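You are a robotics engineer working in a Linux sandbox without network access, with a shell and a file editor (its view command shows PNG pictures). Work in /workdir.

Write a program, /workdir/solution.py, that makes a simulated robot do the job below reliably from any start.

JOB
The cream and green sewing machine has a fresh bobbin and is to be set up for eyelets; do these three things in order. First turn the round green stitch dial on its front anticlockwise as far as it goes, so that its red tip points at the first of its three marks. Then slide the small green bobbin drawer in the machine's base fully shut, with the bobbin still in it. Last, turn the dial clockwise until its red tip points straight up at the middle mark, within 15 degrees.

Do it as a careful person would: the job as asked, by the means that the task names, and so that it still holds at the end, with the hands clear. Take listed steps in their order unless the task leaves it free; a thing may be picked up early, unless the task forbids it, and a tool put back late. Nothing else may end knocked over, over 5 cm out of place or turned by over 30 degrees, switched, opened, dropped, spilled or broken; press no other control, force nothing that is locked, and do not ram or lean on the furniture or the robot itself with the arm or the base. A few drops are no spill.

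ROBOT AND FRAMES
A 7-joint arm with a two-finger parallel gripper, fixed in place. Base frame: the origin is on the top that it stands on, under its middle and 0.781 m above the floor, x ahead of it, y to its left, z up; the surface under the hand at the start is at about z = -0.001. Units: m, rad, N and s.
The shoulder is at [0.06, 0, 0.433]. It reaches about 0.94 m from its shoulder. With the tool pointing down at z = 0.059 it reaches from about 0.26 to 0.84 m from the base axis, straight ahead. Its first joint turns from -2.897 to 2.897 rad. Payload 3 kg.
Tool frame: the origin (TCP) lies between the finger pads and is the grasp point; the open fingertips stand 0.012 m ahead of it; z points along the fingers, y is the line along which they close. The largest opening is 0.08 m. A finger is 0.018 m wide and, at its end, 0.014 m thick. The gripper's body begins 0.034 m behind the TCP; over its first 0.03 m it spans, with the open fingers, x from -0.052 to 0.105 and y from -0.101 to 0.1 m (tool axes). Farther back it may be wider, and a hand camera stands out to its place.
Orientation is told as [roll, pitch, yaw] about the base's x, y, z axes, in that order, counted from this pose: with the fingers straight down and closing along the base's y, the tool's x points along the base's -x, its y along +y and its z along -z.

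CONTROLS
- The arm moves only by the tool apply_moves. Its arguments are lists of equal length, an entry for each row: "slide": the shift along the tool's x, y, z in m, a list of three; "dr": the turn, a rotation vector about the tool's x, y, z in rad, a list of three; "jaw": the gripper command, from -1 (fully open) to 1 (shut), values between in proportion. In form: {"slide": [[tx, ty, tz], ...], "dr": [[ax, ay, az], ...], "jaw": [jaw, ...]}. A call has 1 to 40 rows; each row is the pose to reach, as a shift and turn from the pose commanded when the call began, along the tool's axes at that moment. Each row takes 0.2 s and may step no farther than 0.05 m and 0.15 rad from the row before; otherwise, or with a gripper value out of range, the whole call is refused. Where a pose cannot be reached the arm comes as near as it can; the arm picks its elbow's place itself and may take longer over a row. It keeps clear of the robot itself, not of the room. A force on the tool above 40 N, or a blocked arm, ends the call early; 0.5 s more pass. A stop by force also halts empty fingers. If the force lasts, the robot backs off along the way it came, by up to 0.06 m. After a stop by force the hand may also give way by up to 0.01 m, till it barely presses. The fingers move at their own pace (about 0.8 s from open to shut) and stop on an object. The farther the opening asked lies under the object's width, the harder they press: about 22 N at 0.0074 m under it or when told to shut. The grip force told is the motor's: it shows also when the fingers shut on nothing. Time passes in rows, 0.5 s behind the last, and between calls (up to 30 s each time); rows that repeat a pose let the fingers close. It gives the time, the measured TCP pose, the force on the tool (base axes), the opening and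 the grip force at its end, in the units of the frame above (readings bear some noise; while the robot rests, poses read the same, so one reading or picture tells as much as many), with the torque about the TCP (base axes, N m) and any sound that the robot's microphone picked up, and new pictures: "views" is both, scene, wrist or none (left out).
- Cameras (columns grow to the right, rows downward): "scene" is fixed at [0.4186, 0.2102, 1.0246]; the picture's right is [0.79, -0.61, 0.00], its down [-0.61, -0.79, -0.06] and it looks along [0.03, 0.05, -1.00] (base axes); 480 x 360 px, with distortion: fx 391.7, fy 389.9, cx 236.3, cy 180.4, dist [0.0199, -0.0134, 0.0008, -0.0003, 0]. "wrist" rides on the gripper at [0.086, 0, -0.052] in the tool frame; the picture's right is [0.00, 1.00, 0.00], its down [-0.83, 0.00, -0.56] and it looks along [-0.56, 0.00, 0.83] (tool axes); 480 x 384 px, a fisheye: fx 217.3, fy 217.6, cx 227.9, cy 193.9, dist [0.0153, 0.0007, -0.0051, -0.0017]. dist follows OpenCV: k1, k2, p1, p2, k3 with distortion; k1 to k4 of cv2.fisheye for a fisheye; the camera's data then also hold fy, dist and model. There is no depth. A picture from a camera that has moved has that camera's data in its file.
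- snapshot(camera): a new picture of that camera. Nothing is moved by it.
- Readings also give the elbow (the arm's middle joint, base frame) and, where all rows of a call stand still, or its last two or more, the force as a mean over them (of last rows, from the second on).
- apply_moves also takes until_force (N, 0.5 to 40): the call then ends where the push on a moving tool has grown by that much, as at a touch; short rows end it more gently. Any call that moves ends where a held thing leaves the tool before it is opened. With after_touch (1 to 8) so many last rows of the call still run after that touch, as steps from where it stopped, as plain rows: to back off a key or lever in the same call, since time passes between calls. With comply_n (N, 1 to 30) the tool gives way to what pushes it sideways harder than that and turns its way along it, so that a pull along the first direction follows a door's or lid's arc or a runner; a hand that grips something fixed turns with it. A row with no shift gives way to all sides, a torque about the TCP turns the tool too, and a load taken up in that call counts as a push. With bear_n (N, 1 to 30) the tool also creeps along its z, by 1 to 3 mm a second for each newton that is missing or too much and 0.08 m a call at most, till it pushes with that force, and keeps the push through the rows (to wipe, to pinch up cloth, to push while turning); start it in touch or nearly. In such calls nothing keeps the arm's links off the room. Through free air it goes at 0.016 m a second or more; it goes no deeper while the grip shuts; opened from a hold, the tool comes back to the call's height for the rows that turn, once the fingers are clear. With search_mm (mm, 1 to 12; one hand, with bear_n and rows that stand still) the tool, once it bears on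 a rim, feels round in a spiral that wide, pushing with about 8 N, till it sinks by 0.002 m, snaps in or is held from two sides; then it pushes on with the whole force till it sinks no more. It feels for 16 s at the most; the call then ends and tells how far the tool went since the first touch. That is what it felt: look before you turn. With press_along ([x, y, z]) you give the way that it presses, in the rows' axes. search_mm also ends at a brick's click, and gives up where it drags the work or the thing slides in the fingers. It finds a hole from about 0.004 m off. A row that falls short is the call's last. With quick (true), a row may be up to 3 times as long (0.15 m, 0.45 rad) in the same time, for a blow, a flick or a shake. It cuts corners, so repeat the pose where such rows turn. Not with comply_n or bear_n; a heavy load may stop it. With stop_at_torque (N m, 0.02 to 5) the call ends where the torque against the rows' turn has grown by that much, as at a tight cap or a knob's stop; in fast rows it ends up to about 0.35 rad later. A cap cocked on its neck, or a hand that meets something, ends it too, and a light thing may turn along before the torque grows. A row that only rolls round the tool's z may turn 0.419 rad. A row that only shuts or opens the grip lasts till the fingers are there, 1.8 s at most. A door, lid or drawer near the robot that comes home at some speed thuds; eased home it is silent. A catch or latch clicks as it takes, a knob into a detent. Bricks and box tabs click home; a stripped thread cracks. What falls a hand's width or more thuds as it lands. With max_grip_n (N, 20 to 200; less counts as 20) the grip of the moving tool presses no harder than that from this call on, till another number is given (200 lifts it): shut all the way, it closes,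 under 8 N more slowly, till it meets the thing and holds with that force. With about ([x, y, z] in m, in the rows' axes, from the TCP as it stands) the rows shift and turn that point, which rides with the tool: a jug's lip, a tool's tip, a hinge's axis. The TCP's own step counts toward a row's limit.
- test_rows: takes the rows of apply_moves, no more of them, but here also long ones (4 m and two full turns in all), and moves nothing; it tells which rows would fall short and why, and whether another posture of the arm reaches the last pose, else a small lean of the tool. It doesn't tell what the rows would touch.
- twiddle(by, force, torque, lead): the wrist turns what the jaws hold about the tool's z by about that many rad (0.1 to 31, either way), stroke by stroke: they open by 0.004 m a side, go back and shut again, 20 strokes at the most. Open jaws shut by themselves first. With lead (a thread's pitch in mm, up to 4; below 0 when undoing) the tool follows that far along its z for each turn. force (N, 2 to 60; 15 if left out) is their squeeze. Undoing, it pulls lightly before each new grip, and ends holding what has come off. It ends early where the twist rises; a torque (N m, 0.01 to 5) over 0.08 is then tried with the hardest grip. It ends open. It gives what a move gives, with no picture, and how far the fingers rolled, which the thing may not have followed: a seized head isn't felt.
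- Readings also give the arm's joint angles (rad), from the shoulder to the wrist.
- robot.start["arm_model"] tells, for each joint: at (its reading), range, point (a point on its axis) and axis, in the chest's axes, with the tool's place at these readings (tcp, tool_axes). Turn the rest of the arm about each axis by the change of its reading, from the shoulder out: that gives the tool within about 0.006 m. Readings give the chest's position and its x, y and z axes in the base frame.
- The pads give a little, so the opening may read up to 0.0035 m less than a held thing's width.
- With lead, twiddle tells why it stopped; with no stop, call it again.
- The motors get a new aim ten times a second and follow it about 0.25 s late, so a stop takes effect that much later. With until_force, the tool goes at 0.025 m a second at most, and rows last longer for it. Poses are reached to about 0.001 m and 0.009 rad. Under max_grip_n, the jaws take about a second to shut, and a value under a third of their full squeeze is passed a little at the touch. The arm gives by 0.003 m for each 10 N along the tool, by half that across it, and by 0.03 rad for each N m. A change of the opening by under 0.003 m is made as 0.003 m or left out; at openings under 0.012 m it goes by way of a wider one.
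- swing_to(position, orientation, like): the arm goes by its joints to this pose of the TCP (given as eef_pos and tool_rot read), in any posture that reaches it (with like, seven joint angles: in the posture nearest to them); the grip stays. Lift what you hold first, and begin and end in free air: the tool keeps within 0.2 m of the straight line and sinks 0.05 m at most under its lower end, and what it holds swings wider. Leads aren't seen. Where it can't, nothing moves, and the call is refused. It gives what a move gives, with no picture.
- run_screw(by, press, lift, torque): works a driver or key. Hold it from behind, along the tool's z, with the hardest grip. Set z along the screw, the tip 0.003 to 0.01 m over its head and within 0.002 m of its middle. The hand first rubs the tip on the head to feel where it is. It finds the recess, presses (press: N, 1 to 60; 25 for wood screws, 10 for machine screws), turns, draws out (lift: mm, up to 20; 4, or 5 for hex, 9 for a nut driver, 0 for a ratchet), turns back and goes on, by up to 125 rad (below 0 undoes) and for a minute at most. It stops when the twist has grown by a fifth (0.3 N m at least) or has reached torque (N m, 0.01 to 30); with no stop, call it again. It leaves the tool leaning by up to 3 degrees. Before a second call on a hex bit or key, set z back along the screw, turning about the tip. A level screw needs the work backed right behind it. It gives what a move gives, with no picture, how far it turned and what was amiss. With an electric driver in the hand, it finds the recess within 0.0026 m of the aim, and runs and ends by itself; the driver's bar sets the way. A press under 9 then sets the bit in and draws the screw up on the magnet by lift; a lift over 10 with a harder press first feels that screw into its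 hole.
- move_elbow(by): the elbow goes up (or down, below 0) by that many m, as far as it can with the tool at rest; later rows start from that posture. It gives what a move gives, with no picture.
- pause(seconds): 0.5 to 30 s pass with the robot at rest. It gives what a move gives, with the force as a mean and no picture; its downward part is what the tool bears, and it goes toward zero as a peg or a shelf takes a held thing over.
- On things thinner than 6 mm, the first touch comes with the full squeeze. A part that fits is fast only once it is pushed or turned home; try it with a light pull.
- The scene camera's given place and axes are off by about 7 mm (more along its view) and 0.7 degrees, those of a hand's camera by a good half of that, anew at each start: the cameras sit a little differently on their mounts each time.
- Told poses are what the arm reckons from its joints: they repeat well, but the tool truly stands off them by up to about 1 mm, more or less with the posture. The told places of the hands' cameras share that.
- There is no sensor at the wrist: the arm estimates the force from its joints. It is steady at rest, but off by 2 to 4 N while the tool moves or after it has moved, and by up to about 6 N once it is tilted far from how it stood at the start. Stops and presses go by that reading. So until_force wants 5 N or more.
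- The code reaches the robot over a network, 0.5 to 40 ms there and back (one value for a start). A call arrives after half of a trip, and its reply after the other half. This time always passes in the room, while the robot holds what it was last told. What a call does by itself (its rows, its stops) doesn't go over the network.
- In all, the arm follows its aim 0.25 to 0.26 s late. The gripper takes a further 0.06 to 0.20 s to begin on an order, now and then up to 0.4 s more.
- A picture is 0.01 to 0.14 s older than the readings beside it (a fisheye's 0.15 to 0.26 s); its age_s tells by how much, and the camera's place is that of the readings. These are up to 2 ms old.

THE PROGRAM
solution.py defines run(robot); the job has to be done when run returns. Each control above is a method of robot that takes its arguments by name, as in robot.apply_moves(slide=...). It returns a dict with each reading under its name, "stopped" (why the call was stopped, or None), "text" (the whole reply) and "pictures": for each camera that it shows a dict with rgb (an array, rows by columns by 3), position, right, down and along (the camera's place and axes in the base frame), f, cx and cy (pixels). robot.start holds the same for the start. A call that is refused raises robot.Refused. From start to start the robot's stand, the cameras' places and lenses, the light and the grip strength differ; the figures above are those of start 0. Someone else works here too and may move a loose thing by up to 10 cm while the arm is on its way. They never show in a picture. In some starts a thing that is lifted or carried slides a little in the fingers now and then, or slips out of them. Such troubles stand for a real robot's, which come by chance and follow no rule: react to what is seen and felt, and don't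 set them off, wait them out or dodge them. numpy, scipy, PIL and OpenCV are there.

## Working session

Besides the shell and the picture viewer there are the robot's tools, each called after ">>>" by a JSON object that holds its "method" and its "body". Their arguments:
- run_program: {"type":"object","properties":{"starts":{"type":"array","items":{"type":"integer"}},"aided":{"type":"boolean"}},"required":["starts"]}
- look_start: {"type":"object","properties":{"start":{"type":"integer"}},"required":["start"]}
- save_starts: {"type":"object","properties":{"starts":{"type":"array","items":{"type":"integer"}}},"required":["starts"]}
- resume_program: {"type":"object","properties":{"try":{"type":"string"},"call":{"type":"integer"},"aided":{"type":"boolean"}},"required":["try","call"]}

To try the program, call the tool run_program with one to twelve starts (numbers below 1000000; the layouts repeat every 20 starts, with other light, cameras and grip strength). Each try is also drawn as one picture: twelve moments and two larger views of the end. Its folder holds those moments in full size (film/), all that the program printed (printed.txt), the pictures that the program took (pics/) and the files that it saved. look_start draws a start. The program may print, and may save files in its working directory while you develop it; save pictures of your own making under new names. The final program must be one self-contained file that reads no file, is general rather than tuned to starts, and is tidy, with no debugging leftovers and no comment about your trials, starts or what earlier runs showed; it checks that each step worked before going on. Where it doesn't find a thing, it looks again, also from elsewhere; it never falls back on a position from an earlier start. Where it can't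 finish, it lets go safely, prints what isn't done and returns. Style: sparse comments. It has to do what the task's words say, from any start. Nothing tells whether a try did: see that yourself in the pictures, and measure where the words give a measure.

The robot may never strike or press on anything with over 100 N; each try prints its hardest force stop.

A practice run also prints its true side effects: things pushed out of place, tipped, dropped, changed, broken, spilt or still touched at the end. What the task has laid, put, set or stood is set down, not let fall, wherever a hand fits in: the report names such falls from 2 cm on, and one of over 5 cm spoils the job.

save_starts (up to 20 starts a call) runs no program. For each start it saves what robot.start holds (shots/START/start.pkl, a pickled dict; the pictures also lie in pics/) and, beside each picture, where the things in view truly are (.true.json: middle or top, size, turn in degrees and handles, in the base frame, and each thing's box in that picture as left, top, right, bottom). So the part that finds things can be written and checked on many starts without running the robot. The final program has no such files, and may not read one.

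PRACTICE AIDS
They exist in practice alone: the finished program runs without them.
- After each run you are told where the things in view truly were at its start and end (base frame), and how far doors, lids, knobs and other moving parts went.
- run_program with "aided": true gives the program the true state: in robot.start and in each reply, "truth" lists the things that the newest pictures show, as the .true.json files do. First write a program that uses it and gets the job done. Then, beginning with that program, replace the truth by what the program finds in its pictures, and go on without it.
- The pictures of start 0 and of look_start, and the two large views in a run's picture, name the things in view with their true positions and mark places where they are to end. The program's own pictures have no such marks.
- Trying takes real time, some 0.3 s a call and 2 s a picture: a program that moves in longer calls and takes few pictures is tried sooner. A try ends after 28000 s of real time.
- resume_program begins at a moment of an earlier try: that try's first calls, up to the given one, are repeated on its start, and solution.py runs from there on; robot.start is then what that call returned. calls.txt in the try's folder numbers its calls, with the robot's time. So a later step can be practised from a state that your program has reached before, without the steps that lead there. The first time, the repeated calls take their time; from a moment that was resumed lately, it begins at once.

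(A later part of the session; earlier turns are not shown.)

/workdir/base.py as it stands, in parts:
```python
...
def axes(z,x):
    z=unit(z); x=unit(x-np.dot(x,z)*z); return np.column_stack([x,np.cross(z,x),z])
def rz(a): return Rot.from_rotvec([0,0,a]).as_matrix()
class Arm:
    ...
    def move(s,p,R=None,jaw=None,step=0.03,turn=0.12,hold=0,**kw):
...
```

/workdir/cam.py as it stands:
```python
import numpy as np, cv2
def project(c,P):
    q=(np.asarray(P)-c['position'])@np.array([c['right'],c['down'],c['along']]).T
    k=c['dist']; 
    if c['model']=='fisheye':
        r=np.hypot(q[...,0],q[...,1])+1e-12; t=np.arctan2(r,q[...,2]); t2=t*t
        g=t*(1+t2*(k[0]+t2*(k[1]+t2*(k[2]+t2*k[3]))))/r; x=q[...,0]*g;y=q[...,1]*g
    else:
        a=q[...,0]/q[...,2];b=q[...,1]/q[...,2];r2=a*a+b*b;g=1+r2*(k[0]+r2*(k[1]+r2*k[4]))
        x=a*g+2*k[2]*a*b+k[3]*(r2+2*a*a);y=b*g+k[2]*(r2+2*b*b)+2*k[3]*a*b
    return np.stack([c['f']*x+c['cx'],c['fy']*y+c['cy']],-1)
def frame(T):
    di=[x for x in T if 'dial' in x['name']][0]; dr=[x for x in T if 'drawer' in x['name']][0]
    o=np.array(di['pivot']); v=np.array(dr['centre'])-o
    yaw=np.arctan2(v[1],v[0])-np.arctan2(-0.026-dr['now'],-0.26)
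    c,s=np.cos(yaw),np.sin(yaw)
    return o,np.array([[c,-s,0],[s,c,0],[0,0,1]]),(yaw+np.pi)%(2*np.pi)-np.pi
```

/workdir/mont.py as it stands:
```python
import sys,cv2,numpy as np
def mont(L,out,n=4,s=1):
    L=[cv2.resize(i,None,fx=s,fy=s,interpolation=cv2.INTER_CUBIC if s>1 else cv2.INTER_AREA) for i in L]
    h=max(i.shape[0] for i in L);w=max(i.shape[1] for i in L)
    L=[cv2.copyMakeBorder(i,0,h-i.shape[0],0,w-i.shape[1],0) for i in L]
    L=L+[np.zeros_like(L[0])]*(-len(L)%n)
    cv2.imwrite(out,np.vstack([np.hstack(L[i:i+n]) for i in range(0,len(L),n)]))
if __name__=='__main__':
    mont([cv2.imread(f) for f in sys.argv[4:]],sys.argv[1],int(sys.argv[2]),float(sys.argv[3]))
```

View /workdir/pics/m.png

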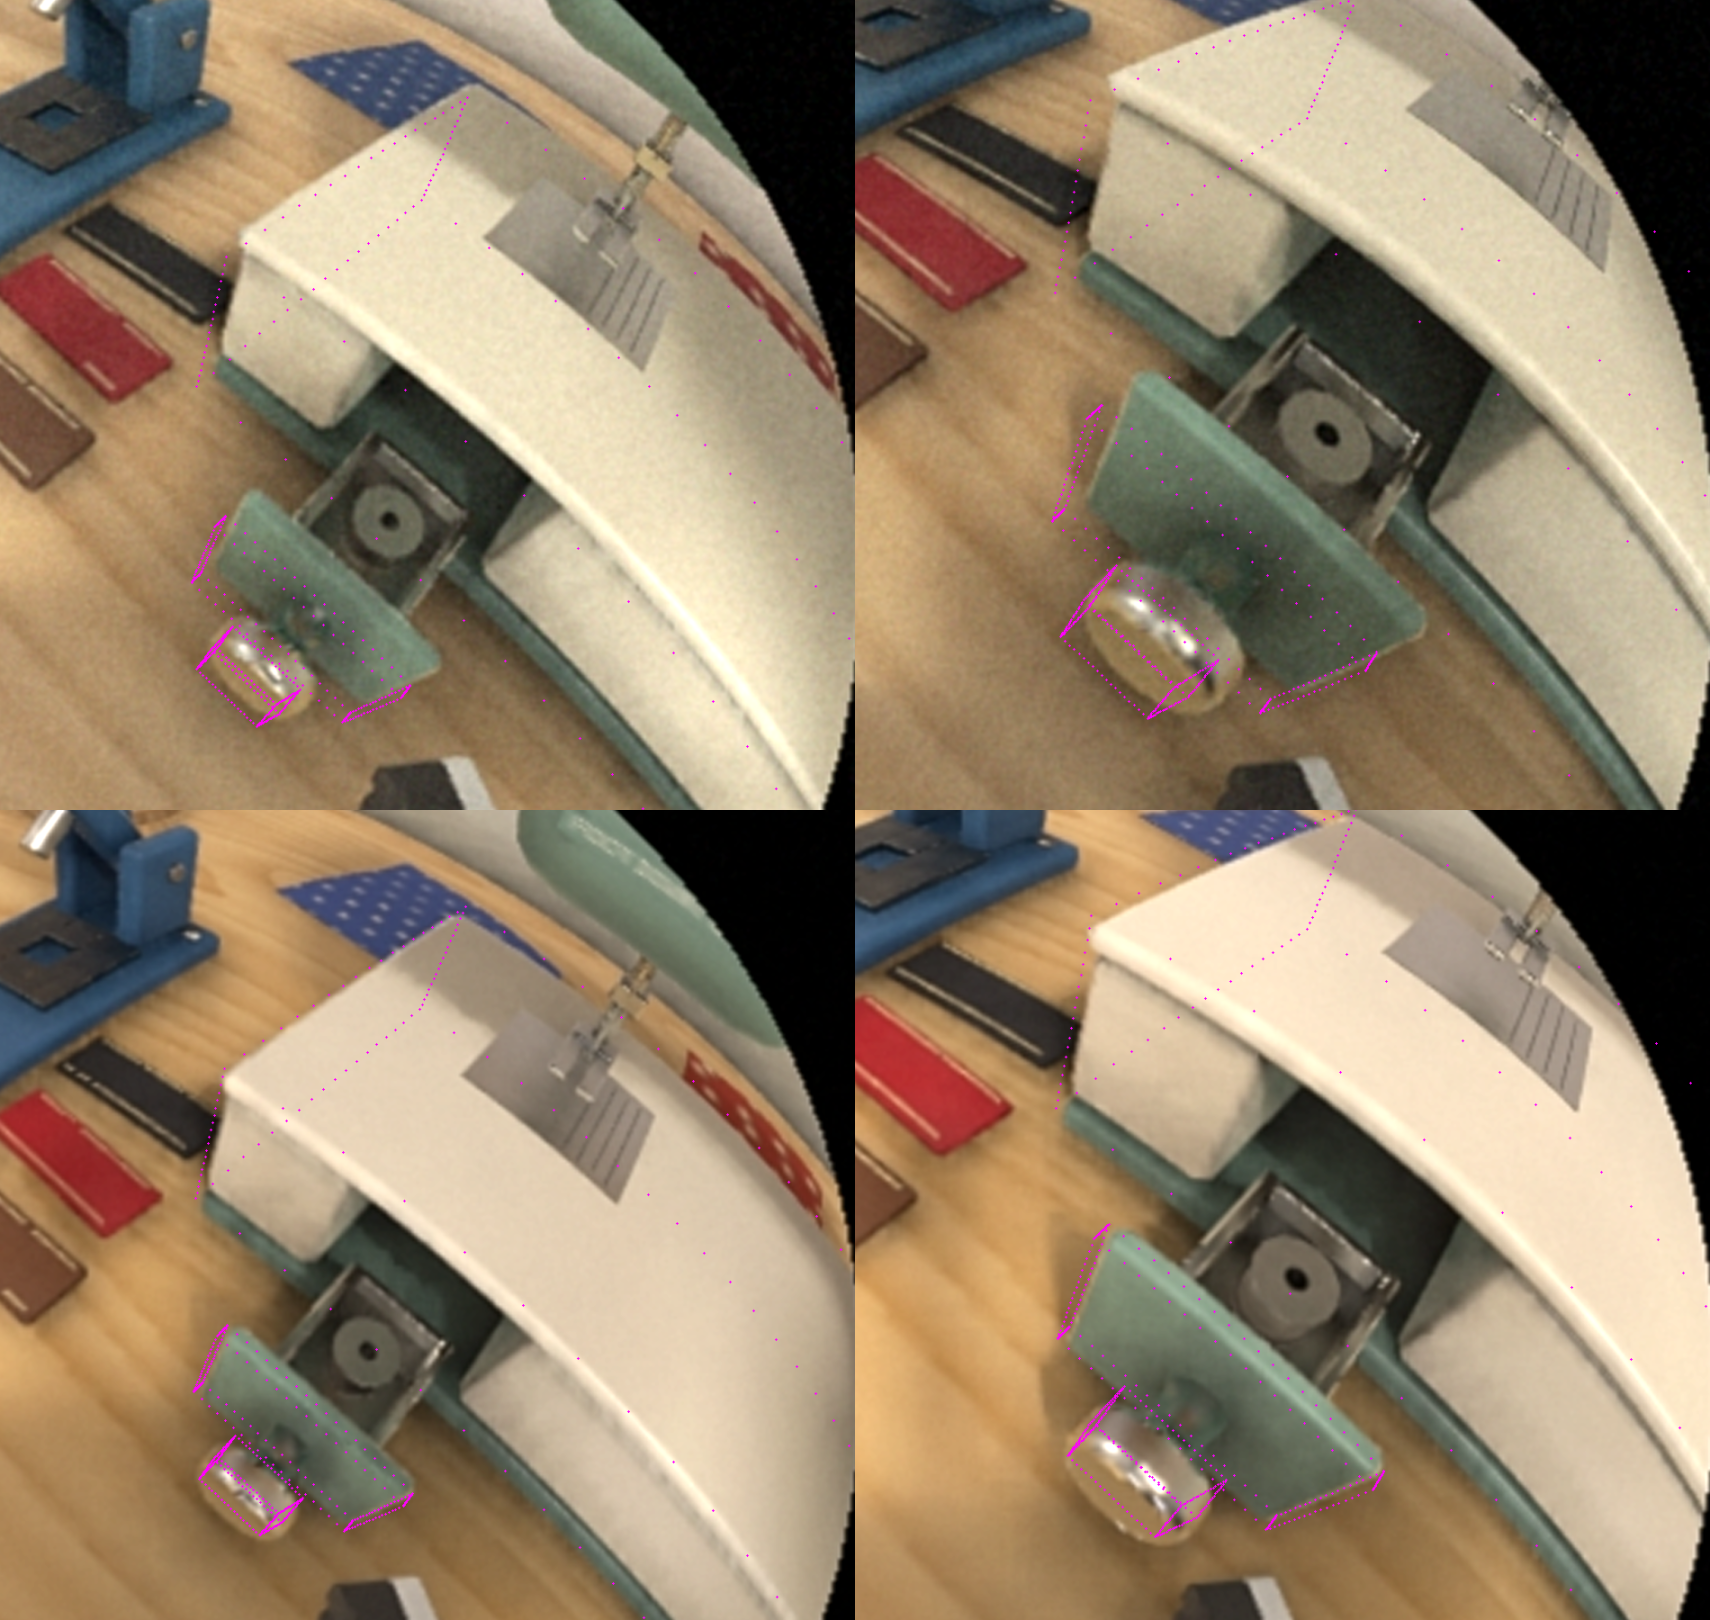

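>>> {"method": "save_starts", "body": {"starts": [20,21,22,23,24,25,26,27,28,29,30,31,32,33,34,35,36,37,38,39]}}

```text
shots/20: start.pkl, pics/000_scene.true.json, pics/000_wrist.true.json
shots/21: start.pkl, pics/000_scene.true.json, pics/000_wrist.true.json
shots/22: start.pkl, pics/000_scene.true.json, pics/000_wrist.true.json
shots/23: start.pkl, pics/000_scene.true.json, pics/000_wrist.true.json
shots/24: start.pkl, pics/000_scene.true.json, pics/000_wrist.true.json
shots/25: start.pkl, pics/000_scene.true.json, pics/000_wrist.true.json
shots/26: start.pkl, pics/000_scene.true.json, pics/000_wrist.true.json
shots/27: start.pkl, pics/000_scene.true.json, pics/000_wrist.true.json
shots/28: start.pkl, pics/000_scene.true.json, pics/000_wrist.true.json
shots/29: start.pkl, pics/000_scene.true.json, pics/000_wrist.true.json
shots/30: start.pkl, pics/000_scene.true.json, pics/000_wrist.true.json
shots/31: start.pkl, pics/000_scene.true.json, pics/000_wrist.true.json
shots/32: start.pkl, pics/000_scene.true.json, pics/000_wrist.true.json
shots/33: start.pkl, pics/000_scene.true.json, pics/000_wrist.true.json
shots/34: start.pkl, pics/000_scene.true.json, pics/000_wrist.true.json
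shots/35: start.pkl, pics/000_scene.true.json, pics/000_wrist.true.json
shots/36: start.pkl, pics/000_scene.true.json, pics/000_wrist.true.json
shots/37: start.pkl, pics/000_scene.true.json, pics/000_wrist.true.json
shots/38: start.pkl, pics/000_scene.true.json, pics/000_wrist.true.json
shots/39: start.pkl, pics/000_scene.true.json, pics/000_wrist.true.json
```

```bash
cd /workdir; cat > z.py <<'E'
import pickle,json,numpy as np,cv2
from cam import *; from base import *
for s in range(20,40):
    T=json.load(open(f'shots/{s}/pics/000_scene.true.json'))['things']
    d=pickle.load(open(f'shots/{s}/start.pkl','rb'))
    o,M,yaw=frame(T)
    print(s,o,round(np.degrees(yaw),1),T[0]['now'],T[1]['now'],(M.T@(T[1]['centre']-o)).round(3),'sh',(M.T@(np.array([.06,0,.433])-o)).round(3),'tcp',(M.T@(d['eef_pos']-o)).round(3),'cam',(M.T@(d['pictures']['scene']['position']-o)).round(2),d['pictures']['scene']['f'],d['pictures']['wrist']['f'])
def grid(x,y,z): return np.array([[a,b,c] for a in np.linspace(*x,8) for b in np.linspace(*y,15) for c in np.linspace(*z,3)])
body=np.vstack([grid((-.035,.035),(-.101,.101),(-.1,-.034)),grid((-.052,.105),(-.04,.04),(-.1,-.034))])
fing=grid((-.009,.009),(.04,.054),(-.03,.012))
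def dbox(P,lo,hi): return np.linalg.norm(np.maximum(0,np.maximum(lo-P,P-hi)),axis=1).min()
for el in (40,45,50,55,60):
  for ph in (0,5,10,15):
   for az in (0,6,10):
    e=np.radians(el)
    R=rz(np.radians(az))@Rot.from_rotvec([0,np.radians(ph),0]).as_matrix()@axes([0,np.cos(e),-np.sin(e)],np.array([0,0,1.])); z=R[:,2]
    p=np.array([-.258,-.06,-.162])-R@[.009,-.047,.012]
    B=p+body@R.T;F=p+fing@R.T; bed=np.array([-.34,-.035,-.2]),np.array([.055,.145,-.135])
    d=0
    for dy in (0,-.08):
        v=np.array([.56,-.22,.242])-(p+[0,dy,0]-.207*z); al=v@z; d=max(d,np.hypot(al,np.linalg.norm(v-al*z)-.088))
    if d<.712: print(el,ph,az,np.round([d,B[:,2].min()+.2,dbox(B,*bed),dbox(B,np.array([-.32,-.015,-.045]),np.array([-.21,.145,.1])),F[:,2].min()+.2,dbox(F,*bed)],3))
E
python z.py
```

```text
20 [0.538 0.15  0.199] -138.1 160.0 0.0581 [-0.26  -0.084 -0.166] sh [ 0.456 -0.208  0.234] tcp [0.219 0.217 0.238] cam [ 0.15 -0.11  0.83] 418.6 217.3
21 [0.22  0.573 0.197] -85.0 160.0 0.0556 [-0.26  -0.082 -0.166] sh [ 0.557 -0.209  0.236] tcp [0.341 0.075 0.221] cam [0.31 0.   0.81] 483.7 217.3
22 [0.573 0.289 0.197] -131.5 160.0 0.0569 [-0.259 -0.083 -0.166] sh [ 0.556 -0.193  0.236] tcp [ 0.247 -0.408  0.153] cam [-0.18 -0.37  0.8 ] 437.4 217.3
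23 [0.577 0.194 0.195] -138.6 160.0 0.06 [-0.26  -0.086 -0.165] sh [ 0.516 -0.196  0.238] tcp [ 0.144 -0.431  0.219] cam [-0.19 -0.06  0.8 ] 358.7 217.3
24 [0.573 0.202 0.194] -136.9 160.0 0.06 [-0.26  -0.086 -0.166] sh [ 0.513 -0.203  0.239] tcp [ 0.085 -0.027  0.159] cam [-0.14 -0.37  0.75] 483.7 217.3
25 [0.562 0.253 0.197] -132.0 160.0 0.058 [-0.261 -0.084 -0.166] sh [ 0.524 -0.203  0.236] tcp [ 0.085 -0.061  0.186] cam [-0.19 -0.05  0.79] 483.7 217.3
26 [ 0.518 -0.269  0.197] 175.4 160.0 0.06 [-0.26  -0.086 -0.166] sh [ 0.478 -0.232  0.236] tcp [ 0.042 -0.309  0.144] cam [-0.1  -0.18  0.81] 427.1 217.3
27 [0.542 0.21  0.195] -130.6 160.0 0.06 [-0.26  -0.086 -0.166] sh [ 0.473 -0.229  0.238] tcp [ 0.071 -0.074  0.226] cam [-0.04 -0.21  0.8 ] 483.7 217.3
28 [0.6   0.233 0.191] -135.7 160.0 0.0578 [-0.259 -0.084 -0.166] sh [ 0.549 -0.211  0.242] tcp [ 0.05  -0.293  0.138] cam [-0.25 -0.07  0.77] 365.2 217.3
29 [0.612 0.24  0.199] -134.1 160.0 0.0572 [-0.259 -0.083 -0.166] sh [ 0.557 -0.229  0.234] tcp [0.267 0.043 0.203] cam [-0.03 -0.24  0.8 ] 471.9 217.3
30 [0.542 0.268 0.191] -129.2 160.0 0.0557 [-0.26  -0.082 -0.165] sh [ 0.512 -0.204  0.242] tcp [ 0.024 -0.248  0.197] cam [-0.11 -0.12  1.16] 483.7 217.3
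31 [0.592 0.25  0.198] -133.1 160.0 0.06 [-0.26  -0.086 -0.166] sh [ 0.546 -0.218  0.235] tcp [ 0.103 -0.24   0.147] cam [-0.11 -0.08  0.8 ] 350.4 217.3
32 [0.562 0.158 0.192] -135.0 160.0 0.06 [-0.26  -0.086 -0.165] sh [ 0.467 -0.244  0.241] tcp [ 0.036 -0.176  0.223] cam [ 0.1  -0.05  0.8 ] 483.7 217.3
33 [0.593 0.225 0.196] -134.4 160.0 0.0566 [-0.26  -0.083 -0.166] sh [ 0.534 -0.224  0.237] tcp [0.231 0.075 0.17 ] cam [ 0.05 -0.18  0.8 ] 464.3 217.3
34 [0.515 0.238 0.195] -128.3 160.0 0.057 [-0.26  -0.083 -0.166] sh [ 0.469 -0.209  0.238] tcp [ 0.015 -0.223  0.22 ] cam [-0.23 -0.08  0.78] 362.2 217.3
35 [0.56  0.284 0.191] -129.1 160.0 0.0567 [-0.26  -0.083 -0.166] sh [ 0.536 -0.209  0.242] tcp [ 0.07  -0.486  0.19 ] cam [ 0.07 -0.42  0.83] 483.7 217.3
36 [0.583 0.223 0.199] -134.8 160.0 0.06 [-0.26  -0.086 -0.166] sh [ 0.527 -0.214  0.234] tcp [0.17  0.02  0.239] cam [-0.24 -0.11  0.77] 372.5 217.3
37 [0.503 0.246 0.195] -128.3 160.0 0.0554 [-0.259 -0.081 -0.166] sh [ 0.468 -0.195  0.238] tcp [0.122 0.055 0.144] cam [-0.12 -0.32  0.76] 478.7 217.3
38 [0.577 0.296 0.195] -129.0 160.0 0.0558 [-0.26  -0.082 -0.166] sh [ 0.556 -0.215  0.238] tcp [ 0.157 -0.151  0.164] cam [-0.18 -0.35  0.75] 483.7 217.3
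39 [0.567 0.288 0.2  ] -129.7 160.0 0.06 [-0.26  -0.086 -0.166] sh [ 0.545 -0.206  0.233] tcp [0.267 0.115 0.214] cam [-0.14 -0.02  0.82] 402.1 217.3
40 0 10 [0.709 0.021 0.028 0.017 0.024 0.007]
40 5 6 [0.711 0.013 0.029 0.022 0.015 0.014]
40 5 10 [0.702 0.013 0.019 0.021 0.015 0.008]
40 10 6 [0.705 0.006 0.027 0.023 0.007 0.015]
40 10 10 [0.695 0.006 0.016 0.022 0.007 0.008]
40 15 6 [ 0.699 -0.004  0.024  0.024 -0.001  0.015]
40 15 10 [ 0.691 -0.004  0.016  0.023 -0.001  0.008]
45 0 10 [0.706 0.027 0.026 0.017 0.025 0.007]
45 5 6 [0.706 0.02  0.026 0.019 0.017 0.014]
45 5 10 [0.697 0.02  0.017 0.019 0.017 0.008]
45 10 0 [0.712 0.012 0.033 0.022 0.008 0.025]
45 10 6 [0.698 0.012 0.023 0.021 0.008 0.015]
45 10 10 [0.691 0.012 0.012 0.02  0.008 0.008]
45 15 0 [ 0.705  0.001  0.027  0.024 -0.     0.025]
45 15 6 [ 0.692  0.001  0.02   0.023 -0.     0.015]
45 15 10 [ 0.686  0.001  0.012  0.022 -0.     0.008]
50 0 6 [0.711 0.034 0.031 0.017 0.026 0.014]
50 0 10 [0.703 0.034 0.025 0.013 0.026 0.007]
50 5 6 [0.702 0.026 0.022 0.017 0.018 0.014]
50 5 10 [0.695 0.026 0.014 0.013 0.018 0.008]
50 10 0 [0.705 0.019 0.029 0.022 0.009 0.025]
50 10 6 [0.694 0.019 0.018 0.017 0.009 0.015]
50 10 10 [0.688 0.019 0.008 0.014 0.009 0.008]
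50 15 0 [0.698 0.006 0.022 0.022 0.001 0.025]
50 15 6 [0.688 0.006 0.017 0.018 0.001 0.015]
50 15 10 [0.682 0.006 0.007 0.014 0.001 0.008]
55 0 6 [0.709 0.041 0.029 0.006 0.028 0.014]
55 0 10 [0.703 0.041 0.023 0.003 0.028 0.007]
55 5 0 [0.709 0.033 0.033 0.012 0.019 0.025]
55 5 6 [0.699 0.033 0.019 0.007 0.019 0.014]
55 5 10 [0.693 0.033 0.013 0.003 0.019 0.008]
55 10 0 [0.7   0.025 0.026 0.012 0.01  0.025]
55 10 6 [0.691 0.025 0.014 0.008 0.01  0.015]
55 10 10 [0.686 0.025 0.003 0.005 0.01  0.008]
55 15 0 [0.693 0.012 0.018 0.012 0.002 0.025]
55 15 6 [0.684 0.012 0.014 0.009 0.002 0.015]
55 15 10 [0.68  0.012 0.003 0.006 0.002 0.008]
60 0 6 [0.709 0.047 0.028 0.001 0.029 0.014]
60 0 10 [0.703 0.047 0.022 0.001 0.029 0.007]
60 5 0 [0.707 0.04  0.028 0.002 0.02  0.025]
60 5 6 [0.698 0.04  0.016 0.002 0.02  0.014]
60 5 10 [0.693 0.04  0.011 0.002 0.02  0.008]
60 10 0 [0.697 0.03  0.023 0.004 0.012 0.025]
60 10 6 [0.689 0.03  0.009 0.004 0.012 0.015]
60 10 10 [0.685 0.03  0.    0.004 0.012 0.008]
60 15 0 [0.689 0.017 0.014 0.007 0.003 0.025]
60 15 6 [0.682 0.017 0.009 0.006 0.003 0.015]
60 15 10 [0.678 0.017 0.    0.006 0.003 0.008]
```

```bash
cd /workdir; (cat base.py; cat cam.py) > solution.py; cat >> solution.py <<'E'
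def run(robot):
    a=Arm(robot)
    o,M,_=frame(robot.start['truth'])
    W=lambda *p:o+M@np.array(p)
    F=lambda d:M@axes([0,1,0],np.array([0,0,1.]))@rz(np.radians(d))
    log=[]
    def shot(n):
        r=robot.snapshot(camera='wrist'); r['p']=a.p; r['R']=a.R; log.append((n,r))
        print(n,[(x['name'][-6:],x['now']) for x in r['truth'] if 'dial' in x['name'] or 'drawer' in x['name']])
    def extra():
        print('    ',{k:v for k,v in a.r.items() if k not in robot.start and 'joints allow' not in k}, [l for l in a.r['text'].split('\n') if l.split(':')[0] not in a.r])
    a.move(np.r_[a.p[:2],max(a.p[2],0.42)])
    a.move(W(0.05,-0.25,0.22))
    a.move(W(-0.1,-0.2,0.0),F(0)); shot('far')
    a.move(W(0,-0.06,-0.06)); shot('up')
    a.move(W(0.04,-0.07,-0.02),F(-80)); shot('left')
    a.move(W(-0.04,-0.07,-0.02),F(80)); shot('right')
    a.move(W(0,-0.045,0),jaw=0.1); shot('pre')
    a.move(W(0,-0.019,0),until_force=8)
    a.move(W(0,-0.019,0),F(80),jaw=1,hold=5); shot('grip')
    for d in list(range(65,-75,-15))+[-76,-79,-82,-85,-88]:
        r=a.move(W(0,-0.019,0),F(d),turn=0.06,stop_at_torque=0.8); extra()
        print(d, np.round(M.T@r['ft_force'],1), np.round(M.T@r['moment'],2))
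        if r['stopped']: break
    shot('stop')
    a.move(a.p,jaw=0.1,hold=4)
    a.move(W(0,-0.06,0))
    a.move(W(0,-0.06,-0.06),F(0)); shot('up2')
    e=np.radians(48)
    Rm=rz(np.radians(6))@Rot.from_rotvec([0,np.radians(5),0]).as_matrix()@axes([0,np.cos(e),-np.sin(e)],np.array([0,0,1.]))
    P=lambda y,z=0:W(*(np.array([-.259,y,-.162+z])-Rm@[.009,-.047,.012]))
    a.move(W(-.05,-.16,-.04),jaw=-1)
    a.move(P(-.15,.07),M@Rm); shot('dr0')
    a.move(P(-.135),M@Rm); shot('dr1')
    for y in (-.12,-.11,-.09,-.07,-.065,-.062,-.059,-.056,-.053,-.05):
        r=a.move(P(y),M@Rm,until_force=25,step=0.004); extra()
        print(y, M.T@(a.p+a.R@[.009,-.047,.012]-o),np.round(M.T@r['ft_force'],1), np.round(M.T@r['moment'],2))
        if y>-.066: shot(f'p{y}')
        if r['stopped'] or (M.T@r['ft_force'])[1]<-25: break
    a.move(P(-.12),M@Rm); shot('dr2')
    a.move(P(-.15,.07),M@Rm); shot('dr3')
    pickle.dump(log,open('log.pkl','wb'))
E
```

```text
(no output)
```

>>> {"method": "run_program", "body": {"starts": [9,2], "aided": true}}

```text
start 9: the program ran to its end; ended at 54 s after 51 calls; force stops 0; side effects: none; picture: runs/004_start9/film.png
truly, at the start (base frame, m): sewing machine stitch dial middle [0.606, 0.245, 0.199], turned to 160.0 degrees (shut 0.0, open 160.0); bobbin case drawer middle [0.733, 0.484, 0.033], slid to 0.0572 (shut 0.0, open 0.06); thread spool middle [0.694, 0.237, 0.312], turned -116.0 degrees; hand wheel middle [0.606, 0.147, 0.239], turned to -0.0 degrees (shut 0.0, open 360.0); sewing machine start key middle [0.743, 0.363, 0.227], slid to -0.0 (shut 0.0, open 0.002); bobbin winder start key middle [0.447, 0.169, 0.04], slid to -0.0 (shut 0.0, open 0.002); sewing machine middle [0.75, 0.303, 0.149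], turned -134.0 degrees; empty bobbin middle [0.488, 0.262, 0.004], turned 46.0 degrees; winder spindle middle [0.432, 0.101, 0.042], turned to 0.0 degrees (shut 0.0, open 360.0); sewing machine power switch middle [0.583, 0.173, 0.035], turned to -0.0 degrees (shut 0.0, open 50.0); empty bobbin middle [0.517, 0.283, 0.004], turned 46.0 degrees; bobbin winder middle [0.455, 0.142, 0.025], turned -134.0 degrees; empty bobbin middle [0.546, 0.304, 0.004], turned 46.0 degrees
truly, at the end (base frame, m): sewing machine stitch dial middle [0.608, 0.245, 0.199], turned to 69.9 degrees (shut 0.0, open 160.0); bobbin case drawer middle [0.779, 0.441, 0.033], slid to 0.0 (shut 0.0, open 0.06); leather tab middle [0.812, 0.582, 0.001], turned 44.0 degrees; needle bar middle [0.837, 0.384, 0.141], slid to 0.0 (shut 0.0, open 0.024); leather tab middle [0.847, 0.554, 0.001], turned 41.0 degrees; empty bobbin middle [0.546, 0.304, 0.004], turned 46.0 degrees; sewing machine middle [0.753, 0.3, 0.149], turned -135.0 degrees; presser foot lifter middle [0.873, 0.399, 0.149], slid to 0.0 (shut 0.0, open 0.014); leather tab middle [0.882, 0.525, 0.001], turned 46.0 degrees; empty bobbin middle [0.517, 0.283, 0.004], turned 46.0 degrees; empty bobbin middle [0.488, 0.262, 0.004], turned 46.0 degrees; snap press lever middle [0.952, 0.579, 0.153], turned to -0.0 degrees (shut 0.0, open 50.0); thread spool middle [0.695, 0.235, 0.312], turned -117.0 degrees; sewing machine power switch middle [0.583, 0.173, 0.035], turned to -0.0 degrees (shut 0.0, open 50.0); snap fastener middle [0.93, 0.718, 0.001], turned 46.0 degrees; hand wheel middle [0.606, 0.146, 0.239], turned to 0.0 degrees (shut 0.0, open 360.0)
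truly, parts that move: sewing machine stitch dial turns from 0 (shut) to 160 (open) degrees: 160 at the start, 69.7 to 160 on the way, 69.9 at the end; bobbin case drawer slides from 0 (shut) to 60 (open) mm: 57.2 at the start, -0 to 57.2 on the way, 0 at the end; hand wheel turns from 0 (shut) to 360 (open) degrees: -0 at the start, -0 to -0 on the way, 0 at the end; sewing machine start key slides from 0 (shut) to 2 (open) mm: -0 at the start, -0 to -0 on the way, -0 at the end; bobbin winder start key slides from 0 (shut) to 2 (open) mm: -0 at the start, -0 to -0 on the way, -0 at the end; winder spindle turns from 0 (shut) to 360 (open) degrees: 0 at the start, 0 to 0 on the way, 0 at the end; sewing machine power switch turns from 0 (shut) to 50 (open) degrees: -0 at the start, -0 to -0 on the way, -0 at the end; presser foot lifter slides from 0 (shut) to 14 (open) mm: 0.2 at the start, 0 to 0.2 on the way, 0 at the end
0.3129, 0.2041, 0.402] [-3.7, 4.5, -1.3] [-0.4, -0.21, -0.02] 0.08 0.0
     {} []
-0.07 [-0.2591 -0.0704 -0.1632] [-0.7 -5.8 -1.3] [ 0.43 -0.14 -0.02]
mv 47.2 [-0.0001 -0.      0.0008] [-0.0029  0.0076 -0.0009] None [0.623, 1.403, 0.171, 0.897, -1.169, 0.937, -1.025] [0.3161, 0.2013, 0.4049] [-1.2, 2.3, -1.0] [-0.23, -0.11, -0.04] 0.08 0.0
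     {} []
-0.065 [-0.2589 -0.0651 -0.1612] [-0.8 -2.5 -1. ] [ 0.24 -0.09 -0.04]
p-0.065 [('h dial', 69.9), ('drawer', 0.004)]
mv 47.9 [-0.0003 -0.0004 -0.0008] [-0.0009 -0.0056 -0.0015] None [0.627, 1.415, 0.164, 0.881, -1.173, 0.944, -1.023] [0.3149, 0.2021, 0.402] [-3.0, 4.3, -1.5] [-0.49, -0.24, 0.01] 0.08 0.0
     {} []
-0.062 [-0.2585 -0.0618 -0.1626] [-1.  -5.1 -1.5] [ 0.51 -0.18  0.01]
p-0.062 [('h dial', 69.9), ('drawer', 0.0005)]
mv 48.7 [-0.0007  0.0023 -0.0003] [-0.0049 -0.0034  0.0005] None [0.627, 1.417, 0.164, 0.878, -1.171, 0.941, -1.028] [0.3149, 0.2009, 0.401] [-3.4, 5.1, -1.8] [-0.32, -0.2, 0.14] 0.08 0.0
     {} []
-0.059 [-0.2602 -0.0613 -0.1621] [-1.3 -6.  -1.8] [ 0.37 -0.09  0.14]
p-0.059 [('h dial', 69.9), ('drawer', -0.0)]
mv 49.7 [-0.0026  0.0038  0.0007] [-0.0065  0.008   0.0112] None [0.62, 1.408, 0.169, 0.888, -1.169, 0.93, -1.042] [0.3169, 0.1999, 0.4039] [-9.4, 11.5, -2.2] [-0.32, -0.12, 0.31] 0.08 0.0
     {} []
-0.056 [-0.2601 -0.0612 -0.1615] [ -1.7 -14.8  -2.2] [ 0.31 -0.15  0.31]
p-0.056 [('h dial', 69.9), ('drawer', -0.0)]
mv 50.6 [-0.0042  0.0058  0.0001] [-0.0128  0.0047  0.0085] None [0.62, 1.408, 0.164, 0.894, -1.173, 0.923, -1.033] [0.3169, 0.1999, 0.4039] [-16.0, 17.0, -0.8] [-0.25, -0.16, 0.76] 0.08 0.1
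     {} []
-0.053 [-0.2604 -0.0608 -0.1618] [ -1.1 -23.3  -0.8] [ 0.29 -0.07  0.76]
p-0.053 [('h dial', 69.9), ('drawer', -0.0)]
mv 51.8 [-0.003   0.0035 -0.0001] [-0.0122  0.0078  0.0097] None [0.611, 1.407, 0.162, 0.895, -1.171, 0.915, -1.04] [0.318, 0.1979, 0.4039] [-19.5, 22.3, 1.2] [-0.32, 0.02, 0.94] 0.08 0.1
     {} []
-0.05 [-0.2596 -0.0553 -0.1621] [ -2.4 -29.5   1.2] [ 0.21 -0.24  0.94]
p-0.05 [('h dial', 69.9), ('drawer', -0.0)]
mv 53.0 [ 0.0138 -0.0128 -0.0003] [ 0.036  -0.0165 -0.0346] None [0.695, 1.445, 0.173, 0.82, -1.127, 1.04, -0.995] [0.2989, 0.218, 0.392] [-0.5, 1.4, 0.3] [-0.14, 0.01, -0.03] 0.08 0.1
dr2 [('h dial', 69.9), ('drawer', 0.0)]
mv 54.3 [-0.0003 -0.     -0.0009] [0.0028 0.     0.0038] None [0.693, 1.211, 0.246, 1.082, -1.175, 1.066, -0.955] [0.296, 0.222, 0.4698] [-2.2, 2.2, 0.4] [-0.2, -0.21, 0.0] 0.08 0.1
dr3 [('h dial', 69.9), ('drawer', 0.0)]

start 2: the program ran to its end; ended at 66 s after 58 calls; force stops 0; side effects: none; picture: runs/004_start2/film.png
truly, at the start (base frame, m): sewing machine stitch dial middle [0.567, 0.294, 0.197], turned to 160.0 degrees (shut 0.0, open 160.0); bobbin case drawer middle [0.683, 0.538, 0.031], slid to 0.0569 (shut 0.0, open 0.06); thread spool middle [0.686, -0.143, 0.378], turned 125.0 degrees; thread spool middle [0.655, -0.177, 0.378], turned 91.0 degrees; thread spool middle [0.716, -0.11, 0.378], turned 132.0 degrees; thread spool middle [0.626, -0.211, 0.378], turned -143.0 degrees; thread spool middle [0.748, -0.074, 0.378], turned -44.0 degrees; thread spool middle [0.598, -0.244, 0.378], turned 91.0 degrees; thread spool middle [0.777, -0.04, 0.378], turned 145.0 degrees; thread spool middle [0.566, -0.276, 0.378], turned 129.0 degrees; hand wheel middle [0.57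, 0.196, 0.237], turned to -0.0 degrees (shut 0.0, open 360.0); bobbin winder plug middle [0.723, -0.139, 0.127], turned -132.0 degrees; magnifier lamp plug middle [0.65, -0.221, 0.127], turned -132.0 degrees; thread spool middle [0.654, 0.29, 0.31], turned -114.0 degrees; magnifier lamp middle [0.438, -0.217, 0.138], turned -42.0 degrees; sewing machine plug middle [0.816, -0.034, 0.127], turned -132.0 degrees
truly, at the end (base frame, m): sewing machine stitch dial middle [0.57, 0.293, 0.197], turned to 0.0 degrees (shut 0.0, open 160.0); bobbin case drawer middle [0.728, 0.5, 0.031], slid to 0.0 (shut 0.0, open 0.06); sewing machine start key middle [0.701, 0.417, 0.225], slid to -0.0 (shut 0.0, open 0.002); leather tab middle [0.757, 0.64, -0.001], turned 47.0 degrees; needle bar middle [0.789, 0.447, 0.139], slid to -0.0 (shut 0.0, open 0.024); leather tab middle [0.793, 0.613, -0.001], turned 43.0 degrees; sewing machine middle [0.711, 0.357, 0.148], turned -131.0 degrees; empty bobbin middle [0.503, 0.35, 0.003], turned 48.0 degrees; presser foot lifter middle [0.825, 0.464, 0.147], slid to -0.0 (shut 0.0, open 0.014); leather tab middle [0.83, 0.586, -0.001], turned 48.0 degrees; empty bobbin middle [0.475, 0.328, 0.003], turned 48.0 degrees; empty bobbin middle [0.448, 0.306, 0.003], turned 48.0 degrees; snap press lever middle [0.897, 0.643, 0.152], turned to -0.0 degrees (shut 0.0, open 50.0); thread spool middle [0.658, 0.289, 0.31], turned -114.0 degrees; sewing machine power switch middle [0.55, 0.219, 0.033], turned to -0.0 degrees (shut 0.0, open 50.0); snap fastener middle [0.869, 0.781, -0.001], turned 48.0 degrees
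truly, parts that move: sewing machine stitch dial turns from 0 (shut) to 160 (open) degrees: 160 at the start, -0 to 160 on the way, 0 at the end; bobbin case drawer slides from 0 (shut) to 60 (open) mm: 56.9 at the start, -0 to 56.9 on the way, 0 at the end; hand wheel turns from 0 (shut) to 360 (open) degrees: -0 at the start, -0 to -0 on the way, -0 at the end; sewing machine start key slides from 0 (shut) to 2 (open) mm: -0 at the start, -0 to -0 on the way, -0 at the end; bobbin winder start key slides from 0 (shut) to 2 (open) mm: -0 at the start, -0 to -0 on the way, -0 at the end; sewing machine power switch turns from 0 (shut) to 50 (open) degrees: -0 at the start, -0 to -0 on the way, -0 at the end; winder spindle turns from 0 (shut) to 360 (open) degrees: 0 at the start, 0 to 0 on the way, 0 at the end; needle bar slides from 0 (shut) to 24 (open) mm: 0.2 at the start, 0 to 0.2 on the way, -0 at the end
 0.2138, 0.4001] [-2.4, 1.9, -0.2] [-0.11, 0.15, 0.23] 0.0795 0.6
     {} []
-0.07 [-0.259  -0.0705 -0.1621] [ 0.2 -3.1 -0.2] [-0.04 -0.18  0.23]
mv 59.4 [-0.0004 -0.0001 -0.0002] [ 0.0054  0.0016 -0.0004] None [0.62, 1.443, 0.393, 0.88, -1.379, 1.07, -0.972] [0.3049, 0.2139, 0.3979] [-2.1, 1.4, -0.4] [-0.03, 0.11, 0.33] 0.0795 0.1
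     {} []
-0.065 [-0.2586 -0.065  -0.1624] [ 0.3 -2.5 -0.4] [-0.06 -0.1   0.33]
p-0.065 [('h dial', 0.0), ('drawer', 0.0055)]
mv 60.1 [ 0.0003 -0.0002 -0.0001] [0.0041 0.0017 0.001 ] None [0.616, 1.443, 0.391, 0.878, -1.379, 1.066, -0.977] [0.3049, 0.2121, 0.3969] [-2.1, 1.6, -1.3] [-0.08, 0.05, 0.23] 0.0795 0.1
     {} []
-0.062 [-0.259  -0.0616 -0.1623] [ 0.2 -2.6 -1.3] [ 0.02 -0.09  0.23]
p-0.062 [('h dial', 0.0), ('drawer', 0.0021)]
mv 61.0 [-0.0005  0.0003 -0.0004] [-0.0032 -0.0038 -0.0036] None [0.614, 1.44, 0.384, 0.885, -1.386, 1.056, -0.963] [0.3061, 0.212, 0.398] [-3.0, 1.3, -1.0] [0.01, 0.1, 0.25] 0.0795 0.5
     {'heard': 'thud'} []
-0.059 [-0.2589 -0.0595 -0.1621] [ 1.  -3.1 -1. ] [-0.08 -0.06  0.25]
p-0.059 [('h dial', 0.0), ('drawer', -0.0)]
mv 61.8 [-0.0021  0.0023  0.0004] [-0.0036 -0.0016  0.0067] None [0.613, 1.436, 0.386, 0.888, -1.384, 1.052, -0.977] [0.3068, 0.211, 0.399] [-6.7, 4.1, -0.8] [0.08, -0.01, 0.49] 0.0798 0.0
     {} []
-0.056 [-0.2594 -0.0595 -0.1616] [ 1.4 -7.7 -0.8] [-0.05  0.07  0.49]
p-0.056 [('h dial', 0.0), ('drawer', -0.0)]
mv 62.7 [-0.0031  0.0044  0.0001] [-0.0135  0.0074  0.0147] None [0.607, 1.435, 0.384, 0.895, -1.384, 1.038, -0.984] [0.3079, 0.21, 0.3999] [-12.1, 8.9, -0.3] [0.11, 0.05, 0.8] 0.0798 0.5
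     {} []
-0.053 [-0.2605 -0.0592 -0.162 ] [  1.4 -15.   -0.3] [-0.11  0.05  0.8 ]
p-0.053 [('h dial', 0.0), ('drawer', -0.0)]
mv 63.9 [-0.0059  0.0059 -0.001 ] [-0.0135  0.0071  0.0124] None [0.607, 1.433, 0.38, 0.899, -1.384, 1.035, -0.977] [0.3079, 0.21, 0.3999] [-18.4, 15.9, -0.4] [-0.02, 0.04, 1.2] 0.08 1.4
     {} []
-0.05 [-0.2597 -0.0592 -0.163 ] [  0.3 -24.3  -0.4] [-0.02 -0.04  1.2 ]
p-0.05 [('h dial', 0.0), ('drawer', -0.0)]
mv 65.1 [ 0.0137 -0.0122 -0.0005] [ 0.0313 -0.0169 -0.0371] None [0.698, 1.478, 0.389, 0.805, -1.337, 1.147, -0.939] [0.286, 0.2311, 0.386] [0.4, -1.5, 0.7] [0.07, 0.08, 0.22] 0.0795 0.1
dr2 [('h dial', 0.0), ('drawer', 0.0)]
mv 66.2 [ 0.0007 -0.0001  0.0006] [ 0.0028  0.0056 -0.0002] None [0.681, 1.267, 0.459, 1.042, -1.344, 1.196, -0.913] [0.2892, 0.2318, 0.457] [0.0, -1.1, -1.1] [0.13, -0.08, 0.16] 0.0795 0.1
dr3 [('h dial', 0.0), ('drawer', 0.0)]
```

```bash
cd /workdir; for s in 9 2; do sed -n '/^pre/,/^dr0/p' runs/004_start$s/printed.txt | grep -v '^     {} \[\]' | sed -E 's/\[[^]]*,[^]]*,[^]]*,[^]]*,[^]]*\] \[[^]]*\]//' | cut -c1-230; done; python mont.py pics/m.png 5 0.8 runs/004_start9/pics/*wrist.png
```

```text
pre [('h dial', 160.0), ('drawer', 0.0572)]
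mv 21.0 [ 0.0005 -0.0001 -0.0003] [0. 0. 0.] None  [-3.5, 2.7, 1.3] [-0.17, 0.14, 0.04] 0.0362 0.0
mv 22.8 [ 0.0005 -0.     -0.0004] [-0.0004 -0.0047  0.0035] None  [-4.2, 0.5, 0.9] [-0.19, 0.14, -0.07] 0.0358 22.0
grip [('h dial', 159.7), ('drawer', 0.0572)]
mv 24.3 [ 0.0004 -0.0001 -0.0005] [-0.0016  0.003  -0.0053] None  [0.3, 1.3, -1.6] [-0.23, 0.19, 0.05] 0.0358 21.7
65 [-1.1 -0.7 -1.6] [ 0.02 -0.3   0.05]
mv 25.8 [ 0.0004 -0.0001 -0.0005] [-0.0027  0.0017 -0.0021] None  [0.4, 1.0, -0.1] [-0.11, -0.01, 0.01] 0.0358 22.1
50 [-1.  -0.4 -0.1] [ 0.08 -0.07  0.01]
mv 27.4 [ 0.0001 -0.0003 -0.0001] [-0.0012  0.0042  0.0021] None  [2.4, 2.5, -1.1] [-0.16, 0.06, -0.09] 0.0358 21.8
35 [-3.5 -0.  -1.1] [ 0.07 -0.16 -0.09]
mv 28.9 [-0.0002 -0.0001  0.0003] [ 0.0021 -0.0027 -0.0017] None  [5.0, 2.4, -0.9] [-0.2, 0.05, -0.05] 0.0356 22.0
20 [-5.2  1.9 -0.9] [ 0.1  -0.18 -0.05]
mv 30.4 [-0.0001  0.0001  0.0004] [ 0.0035 -0.0016 -0.0005] None  [1.8, 2.0, -0.8] [-0.27, 0.14, -0.15] 0.0356 21.7
5 [-2.7 -0.1 -0.8] [ 0.09 -0.29 -0.15]
mv 31.8 [-0.0019  0.0019  0.0004] [-0.0015 -0.0019  0.0003] stopped in row 5: the held thing left the tool; the commanded pose is now the measured one  [0.0, 3.5, 0.3] [-0.21, -0.02, -0.14] 0.0098 22.3
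     {'heard': 'click, click', 'stopped in row 5': 'the held thing left the tool; the commanded pose is now the measured one'} []
-10 [-2.5 -2.4  0.3] [ 0.16 -0.14 -0.14]
stop [('h dial', 69.8), ('drawer', 0.0572)]
mv 33.8 [ 0.      0.     -0.0001] [0. 0. 0.] None  [-0.9, 2.2, 0.3] [-0.2, -0.04, -0.09] 0.0358 0.0
mv 34.7 [0.0001 0.0002 0.0007] [-0.002   0.0003  0.    ] None  [-3.1, 2.0, 0.2] [-0.21, 0.11, 0.04] 0.0358 0.2
mv 35.8 [-0.0001  0.0002 -0.0003] [0.0005 0.0014 0.0011] None  [-2.6, 2.6, 1.7] [0.0, 0.16, -0.03] 0.0358 0.0
up2 [('h dial', 69.9), ('drawer', 0.0572)]
mv 37.2 [-0.0003 -0.0003 -0.0009] [ 0.005  -0.0016 -0.0013] None  [-1.9, 3.7, 0.1] [-0.23, 0.04, -0.15] 0.08 0.0
mv 39.3 [-0.0005  0.0013  0.0005] [-0.0025 -0.0028  0.0056] None  [-0.4, 1.8, -0.1] [-0.18, -0.05, -0.14] 0.08 0.0
dr0 [('h dial', 69.9), ('drawer', 0.0572)]
pre [('h dial', 160.0), ('drawer', 0.0569)]
mv 23.1 [-0.0018  0.0015 -0.0002] [ 0.0037  0.002  -0.    ] None  [-4.6, 2.8, -2.0] [-0.02, 0.2, 0.07] 0.0357 0.7
mv 24.8 [-0.0018  0.0018 -0.0007] [0.0011 0.0038 0.0005] None  [-8.1, 3.8, -0.9] [-0.02, 0.21, 0.19] 0.0099 41.1
grip [('h dial', 160.0), ('drawer', 0.0569)]
mv 26.3 [-0.0018  0.0019 -0.0008] [ 0.0002  0.0035 -0.0013] None  [-12.1, 7.6, -0.6] [-0.04, 0.07, 0.3] 0.0099 41.0
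65 [  2.3 -14.1  -0.6] [-0.03 -0.08  0.3 ]
mv 27.8 [-0.0019  0.0018 -0.001 ] [ 0.      0.0045 -0.0001] None  [-15.1, 9.6, -2.6] [0.09, 0.05, 0.26] 0.0099 41.0
50 [  2.8 -17.7  -2.6] [-0.1   0.03  0.26]
mv 29.4 [-0.0019  0.0016 -0.0011] [0.0012 0.0039 0.0031] None  [-18.3, 12.2, -3.9] [0.0, 0.12, 0.14] 0.0099 41.1
35 [  3.  -21.8  -3.9] [-0.09 -0.08  0.14]
mv 30.9 [-0.0016  0.0004 -0.0013] [-0.0003  0.0044  0.0003] None  [-21.9, 10.6, -7.7] [-0.05, 0.14, 0.39] 0.0099 41.2
20 [  6.6 -23.4  -7.7] [-0.07 -0.13  0.39]
mv 32.4 [-0.0008 -0.0013 -0.0013] [-0.      0.0007  0.0055] None  [-25.1, 8.4, -8.2] [0.2, 0.36, 0.35] 0.0099 41.0
5 [ 10.3 -24.4  -8.2] [-0.4  -0.09  0.35]
mv 33.9 [-0.0007 -0.0019 -0.0012] [-0.0002 -0.0009  0.0003] None  [-25.5, 5.1, -10.7] [0.07, 0.24, 0.53] 0.0099 41.1
     {'heard': 'click'} []
-10 [ 13.1 -22.5 -10.7] [-0.23 -0.11  0.53]
mv 35.4 [-0.0004 -0.0023 -0.0008] [-0.0002 -0.0002  0.0035] None  [-29.7, -1.5, -10.6] [0.08, 0.25, 0.45] 0.0099 41.3
-25 [ 20.8 -21.2 -10.6] [-0.24 -0.11  0.45]
mv 36.9 [-0.0005 -0.0023 -0.0008] [ 0.0029  0.0023 -0.0003] None  [-31.5, -4.8, -13.0] [0.11, 0.15, 0.19] 0.0099 41.7
-40 [ 24.5 -20.4 -13. ] [-0.19 -0.02  0.19]
mv 38.4 [ 0.0009 -0.0016 -0.0007] [0.0001 0.0013 0.0069] None  [-29.2, -8.0, -16.4] [-0.01, 0.07, 0.38] 0.0099 40.4
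-55 [ 25.3 -16.6 -16.4] [-0.05 -0.05  0.38]
mv 39.9 [ 0.0009 -0.0016 -0.0006] [ 0.0017  0.0015 -0.0019] None  [-27.5, -10.5, -18.4] [0.09, 0.08, 0.38] 0.0099 40.9
-70 [ 26.1 -13.6 -18.4] [-0.12  0.01  0.38]
mv 40.8 [ 0.001  -0.0016 -0.0005] [ 0.0011  0.0035 -0.0017] None  [-27.2, -12.6, -18.3] [-0.02, 0.16, 0.42] 0.0099 40.7
-76 [ 27.5 -12.  -18.3] [-0.11 -0.12  0.42]
mv 41.5 [ 0.001  -0.0015 -0.0005] [0.0007 0.0025 0.002 ] None  [-22.2, -14.2, -21.8] [0.01, 0.22, 0.24] 0.0099 41.3
     {'heard': 'click'} []
-79 [ 25.3  -7.2 -21.8] [-0.17 -0.14  0.24]
mv 42.5 [ 0.0011 -0.0005 -0.0007] [-0.0014  0.0025 -0.0314] stopped in row 1: the torque grew by the amount asked; the commanded pose is now the measured one  [-2.2, -2.0, -0.9] [0.09, -0.05, 0.15] 0.0099 40.7
     {'stopped in row 1': 'the torque grew by the amount asked; the commanded pose is now the measured one'} []
-82 [ 3.  -0.3 -0.9] [-0.02  0.1   0.15]
stop [('h dial', -0.0), ('drawer', 0.0569)]
mv 44.5 [ 0.     -0.0001  0.    ] [ 0.0003  0.002  -0.    ] None  [-1.3, -1.9, -1.0] [-0.06, 0.03, 0.04] 0.0357 0.2
mv 45.4 [-0.0008  0.0001  0.0003] [-0.0002 -0.001   0.    ] None  [-0.9, -2.0, -1.2] [0.04, -0.03, 0.23] 0.0357 0.1
mv 48.3 [ 0.0005 -0.0003  0.    ] [ 0.002  -0.0011 -0.0014] None  [-0.7, -1.2, -1.6] [-0.05, 0.04, 0.21] 0.0357 0.0
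up2 [('h dial', 0.0), ('drawer', 0.0569)]
mv 49.6 [-0.0002  0.0004  0.0001] [0.0028 0.0013 0.0014] None  [-2.2, -2.4, -1.6] [-0.07, -0.1, 0.25] 0.0795 0.1
mv 51.7 [ 0.0001  0.0002 -0.0013] [ 0.0001 -0.0027  0.006 ] None  [-1.3, -1.0, -1.1] [-0.06, -0.19, 0.21] 0.0795 0.1
dr0 [('h dial', 0.0), ('drawer', 0.0569)]
```

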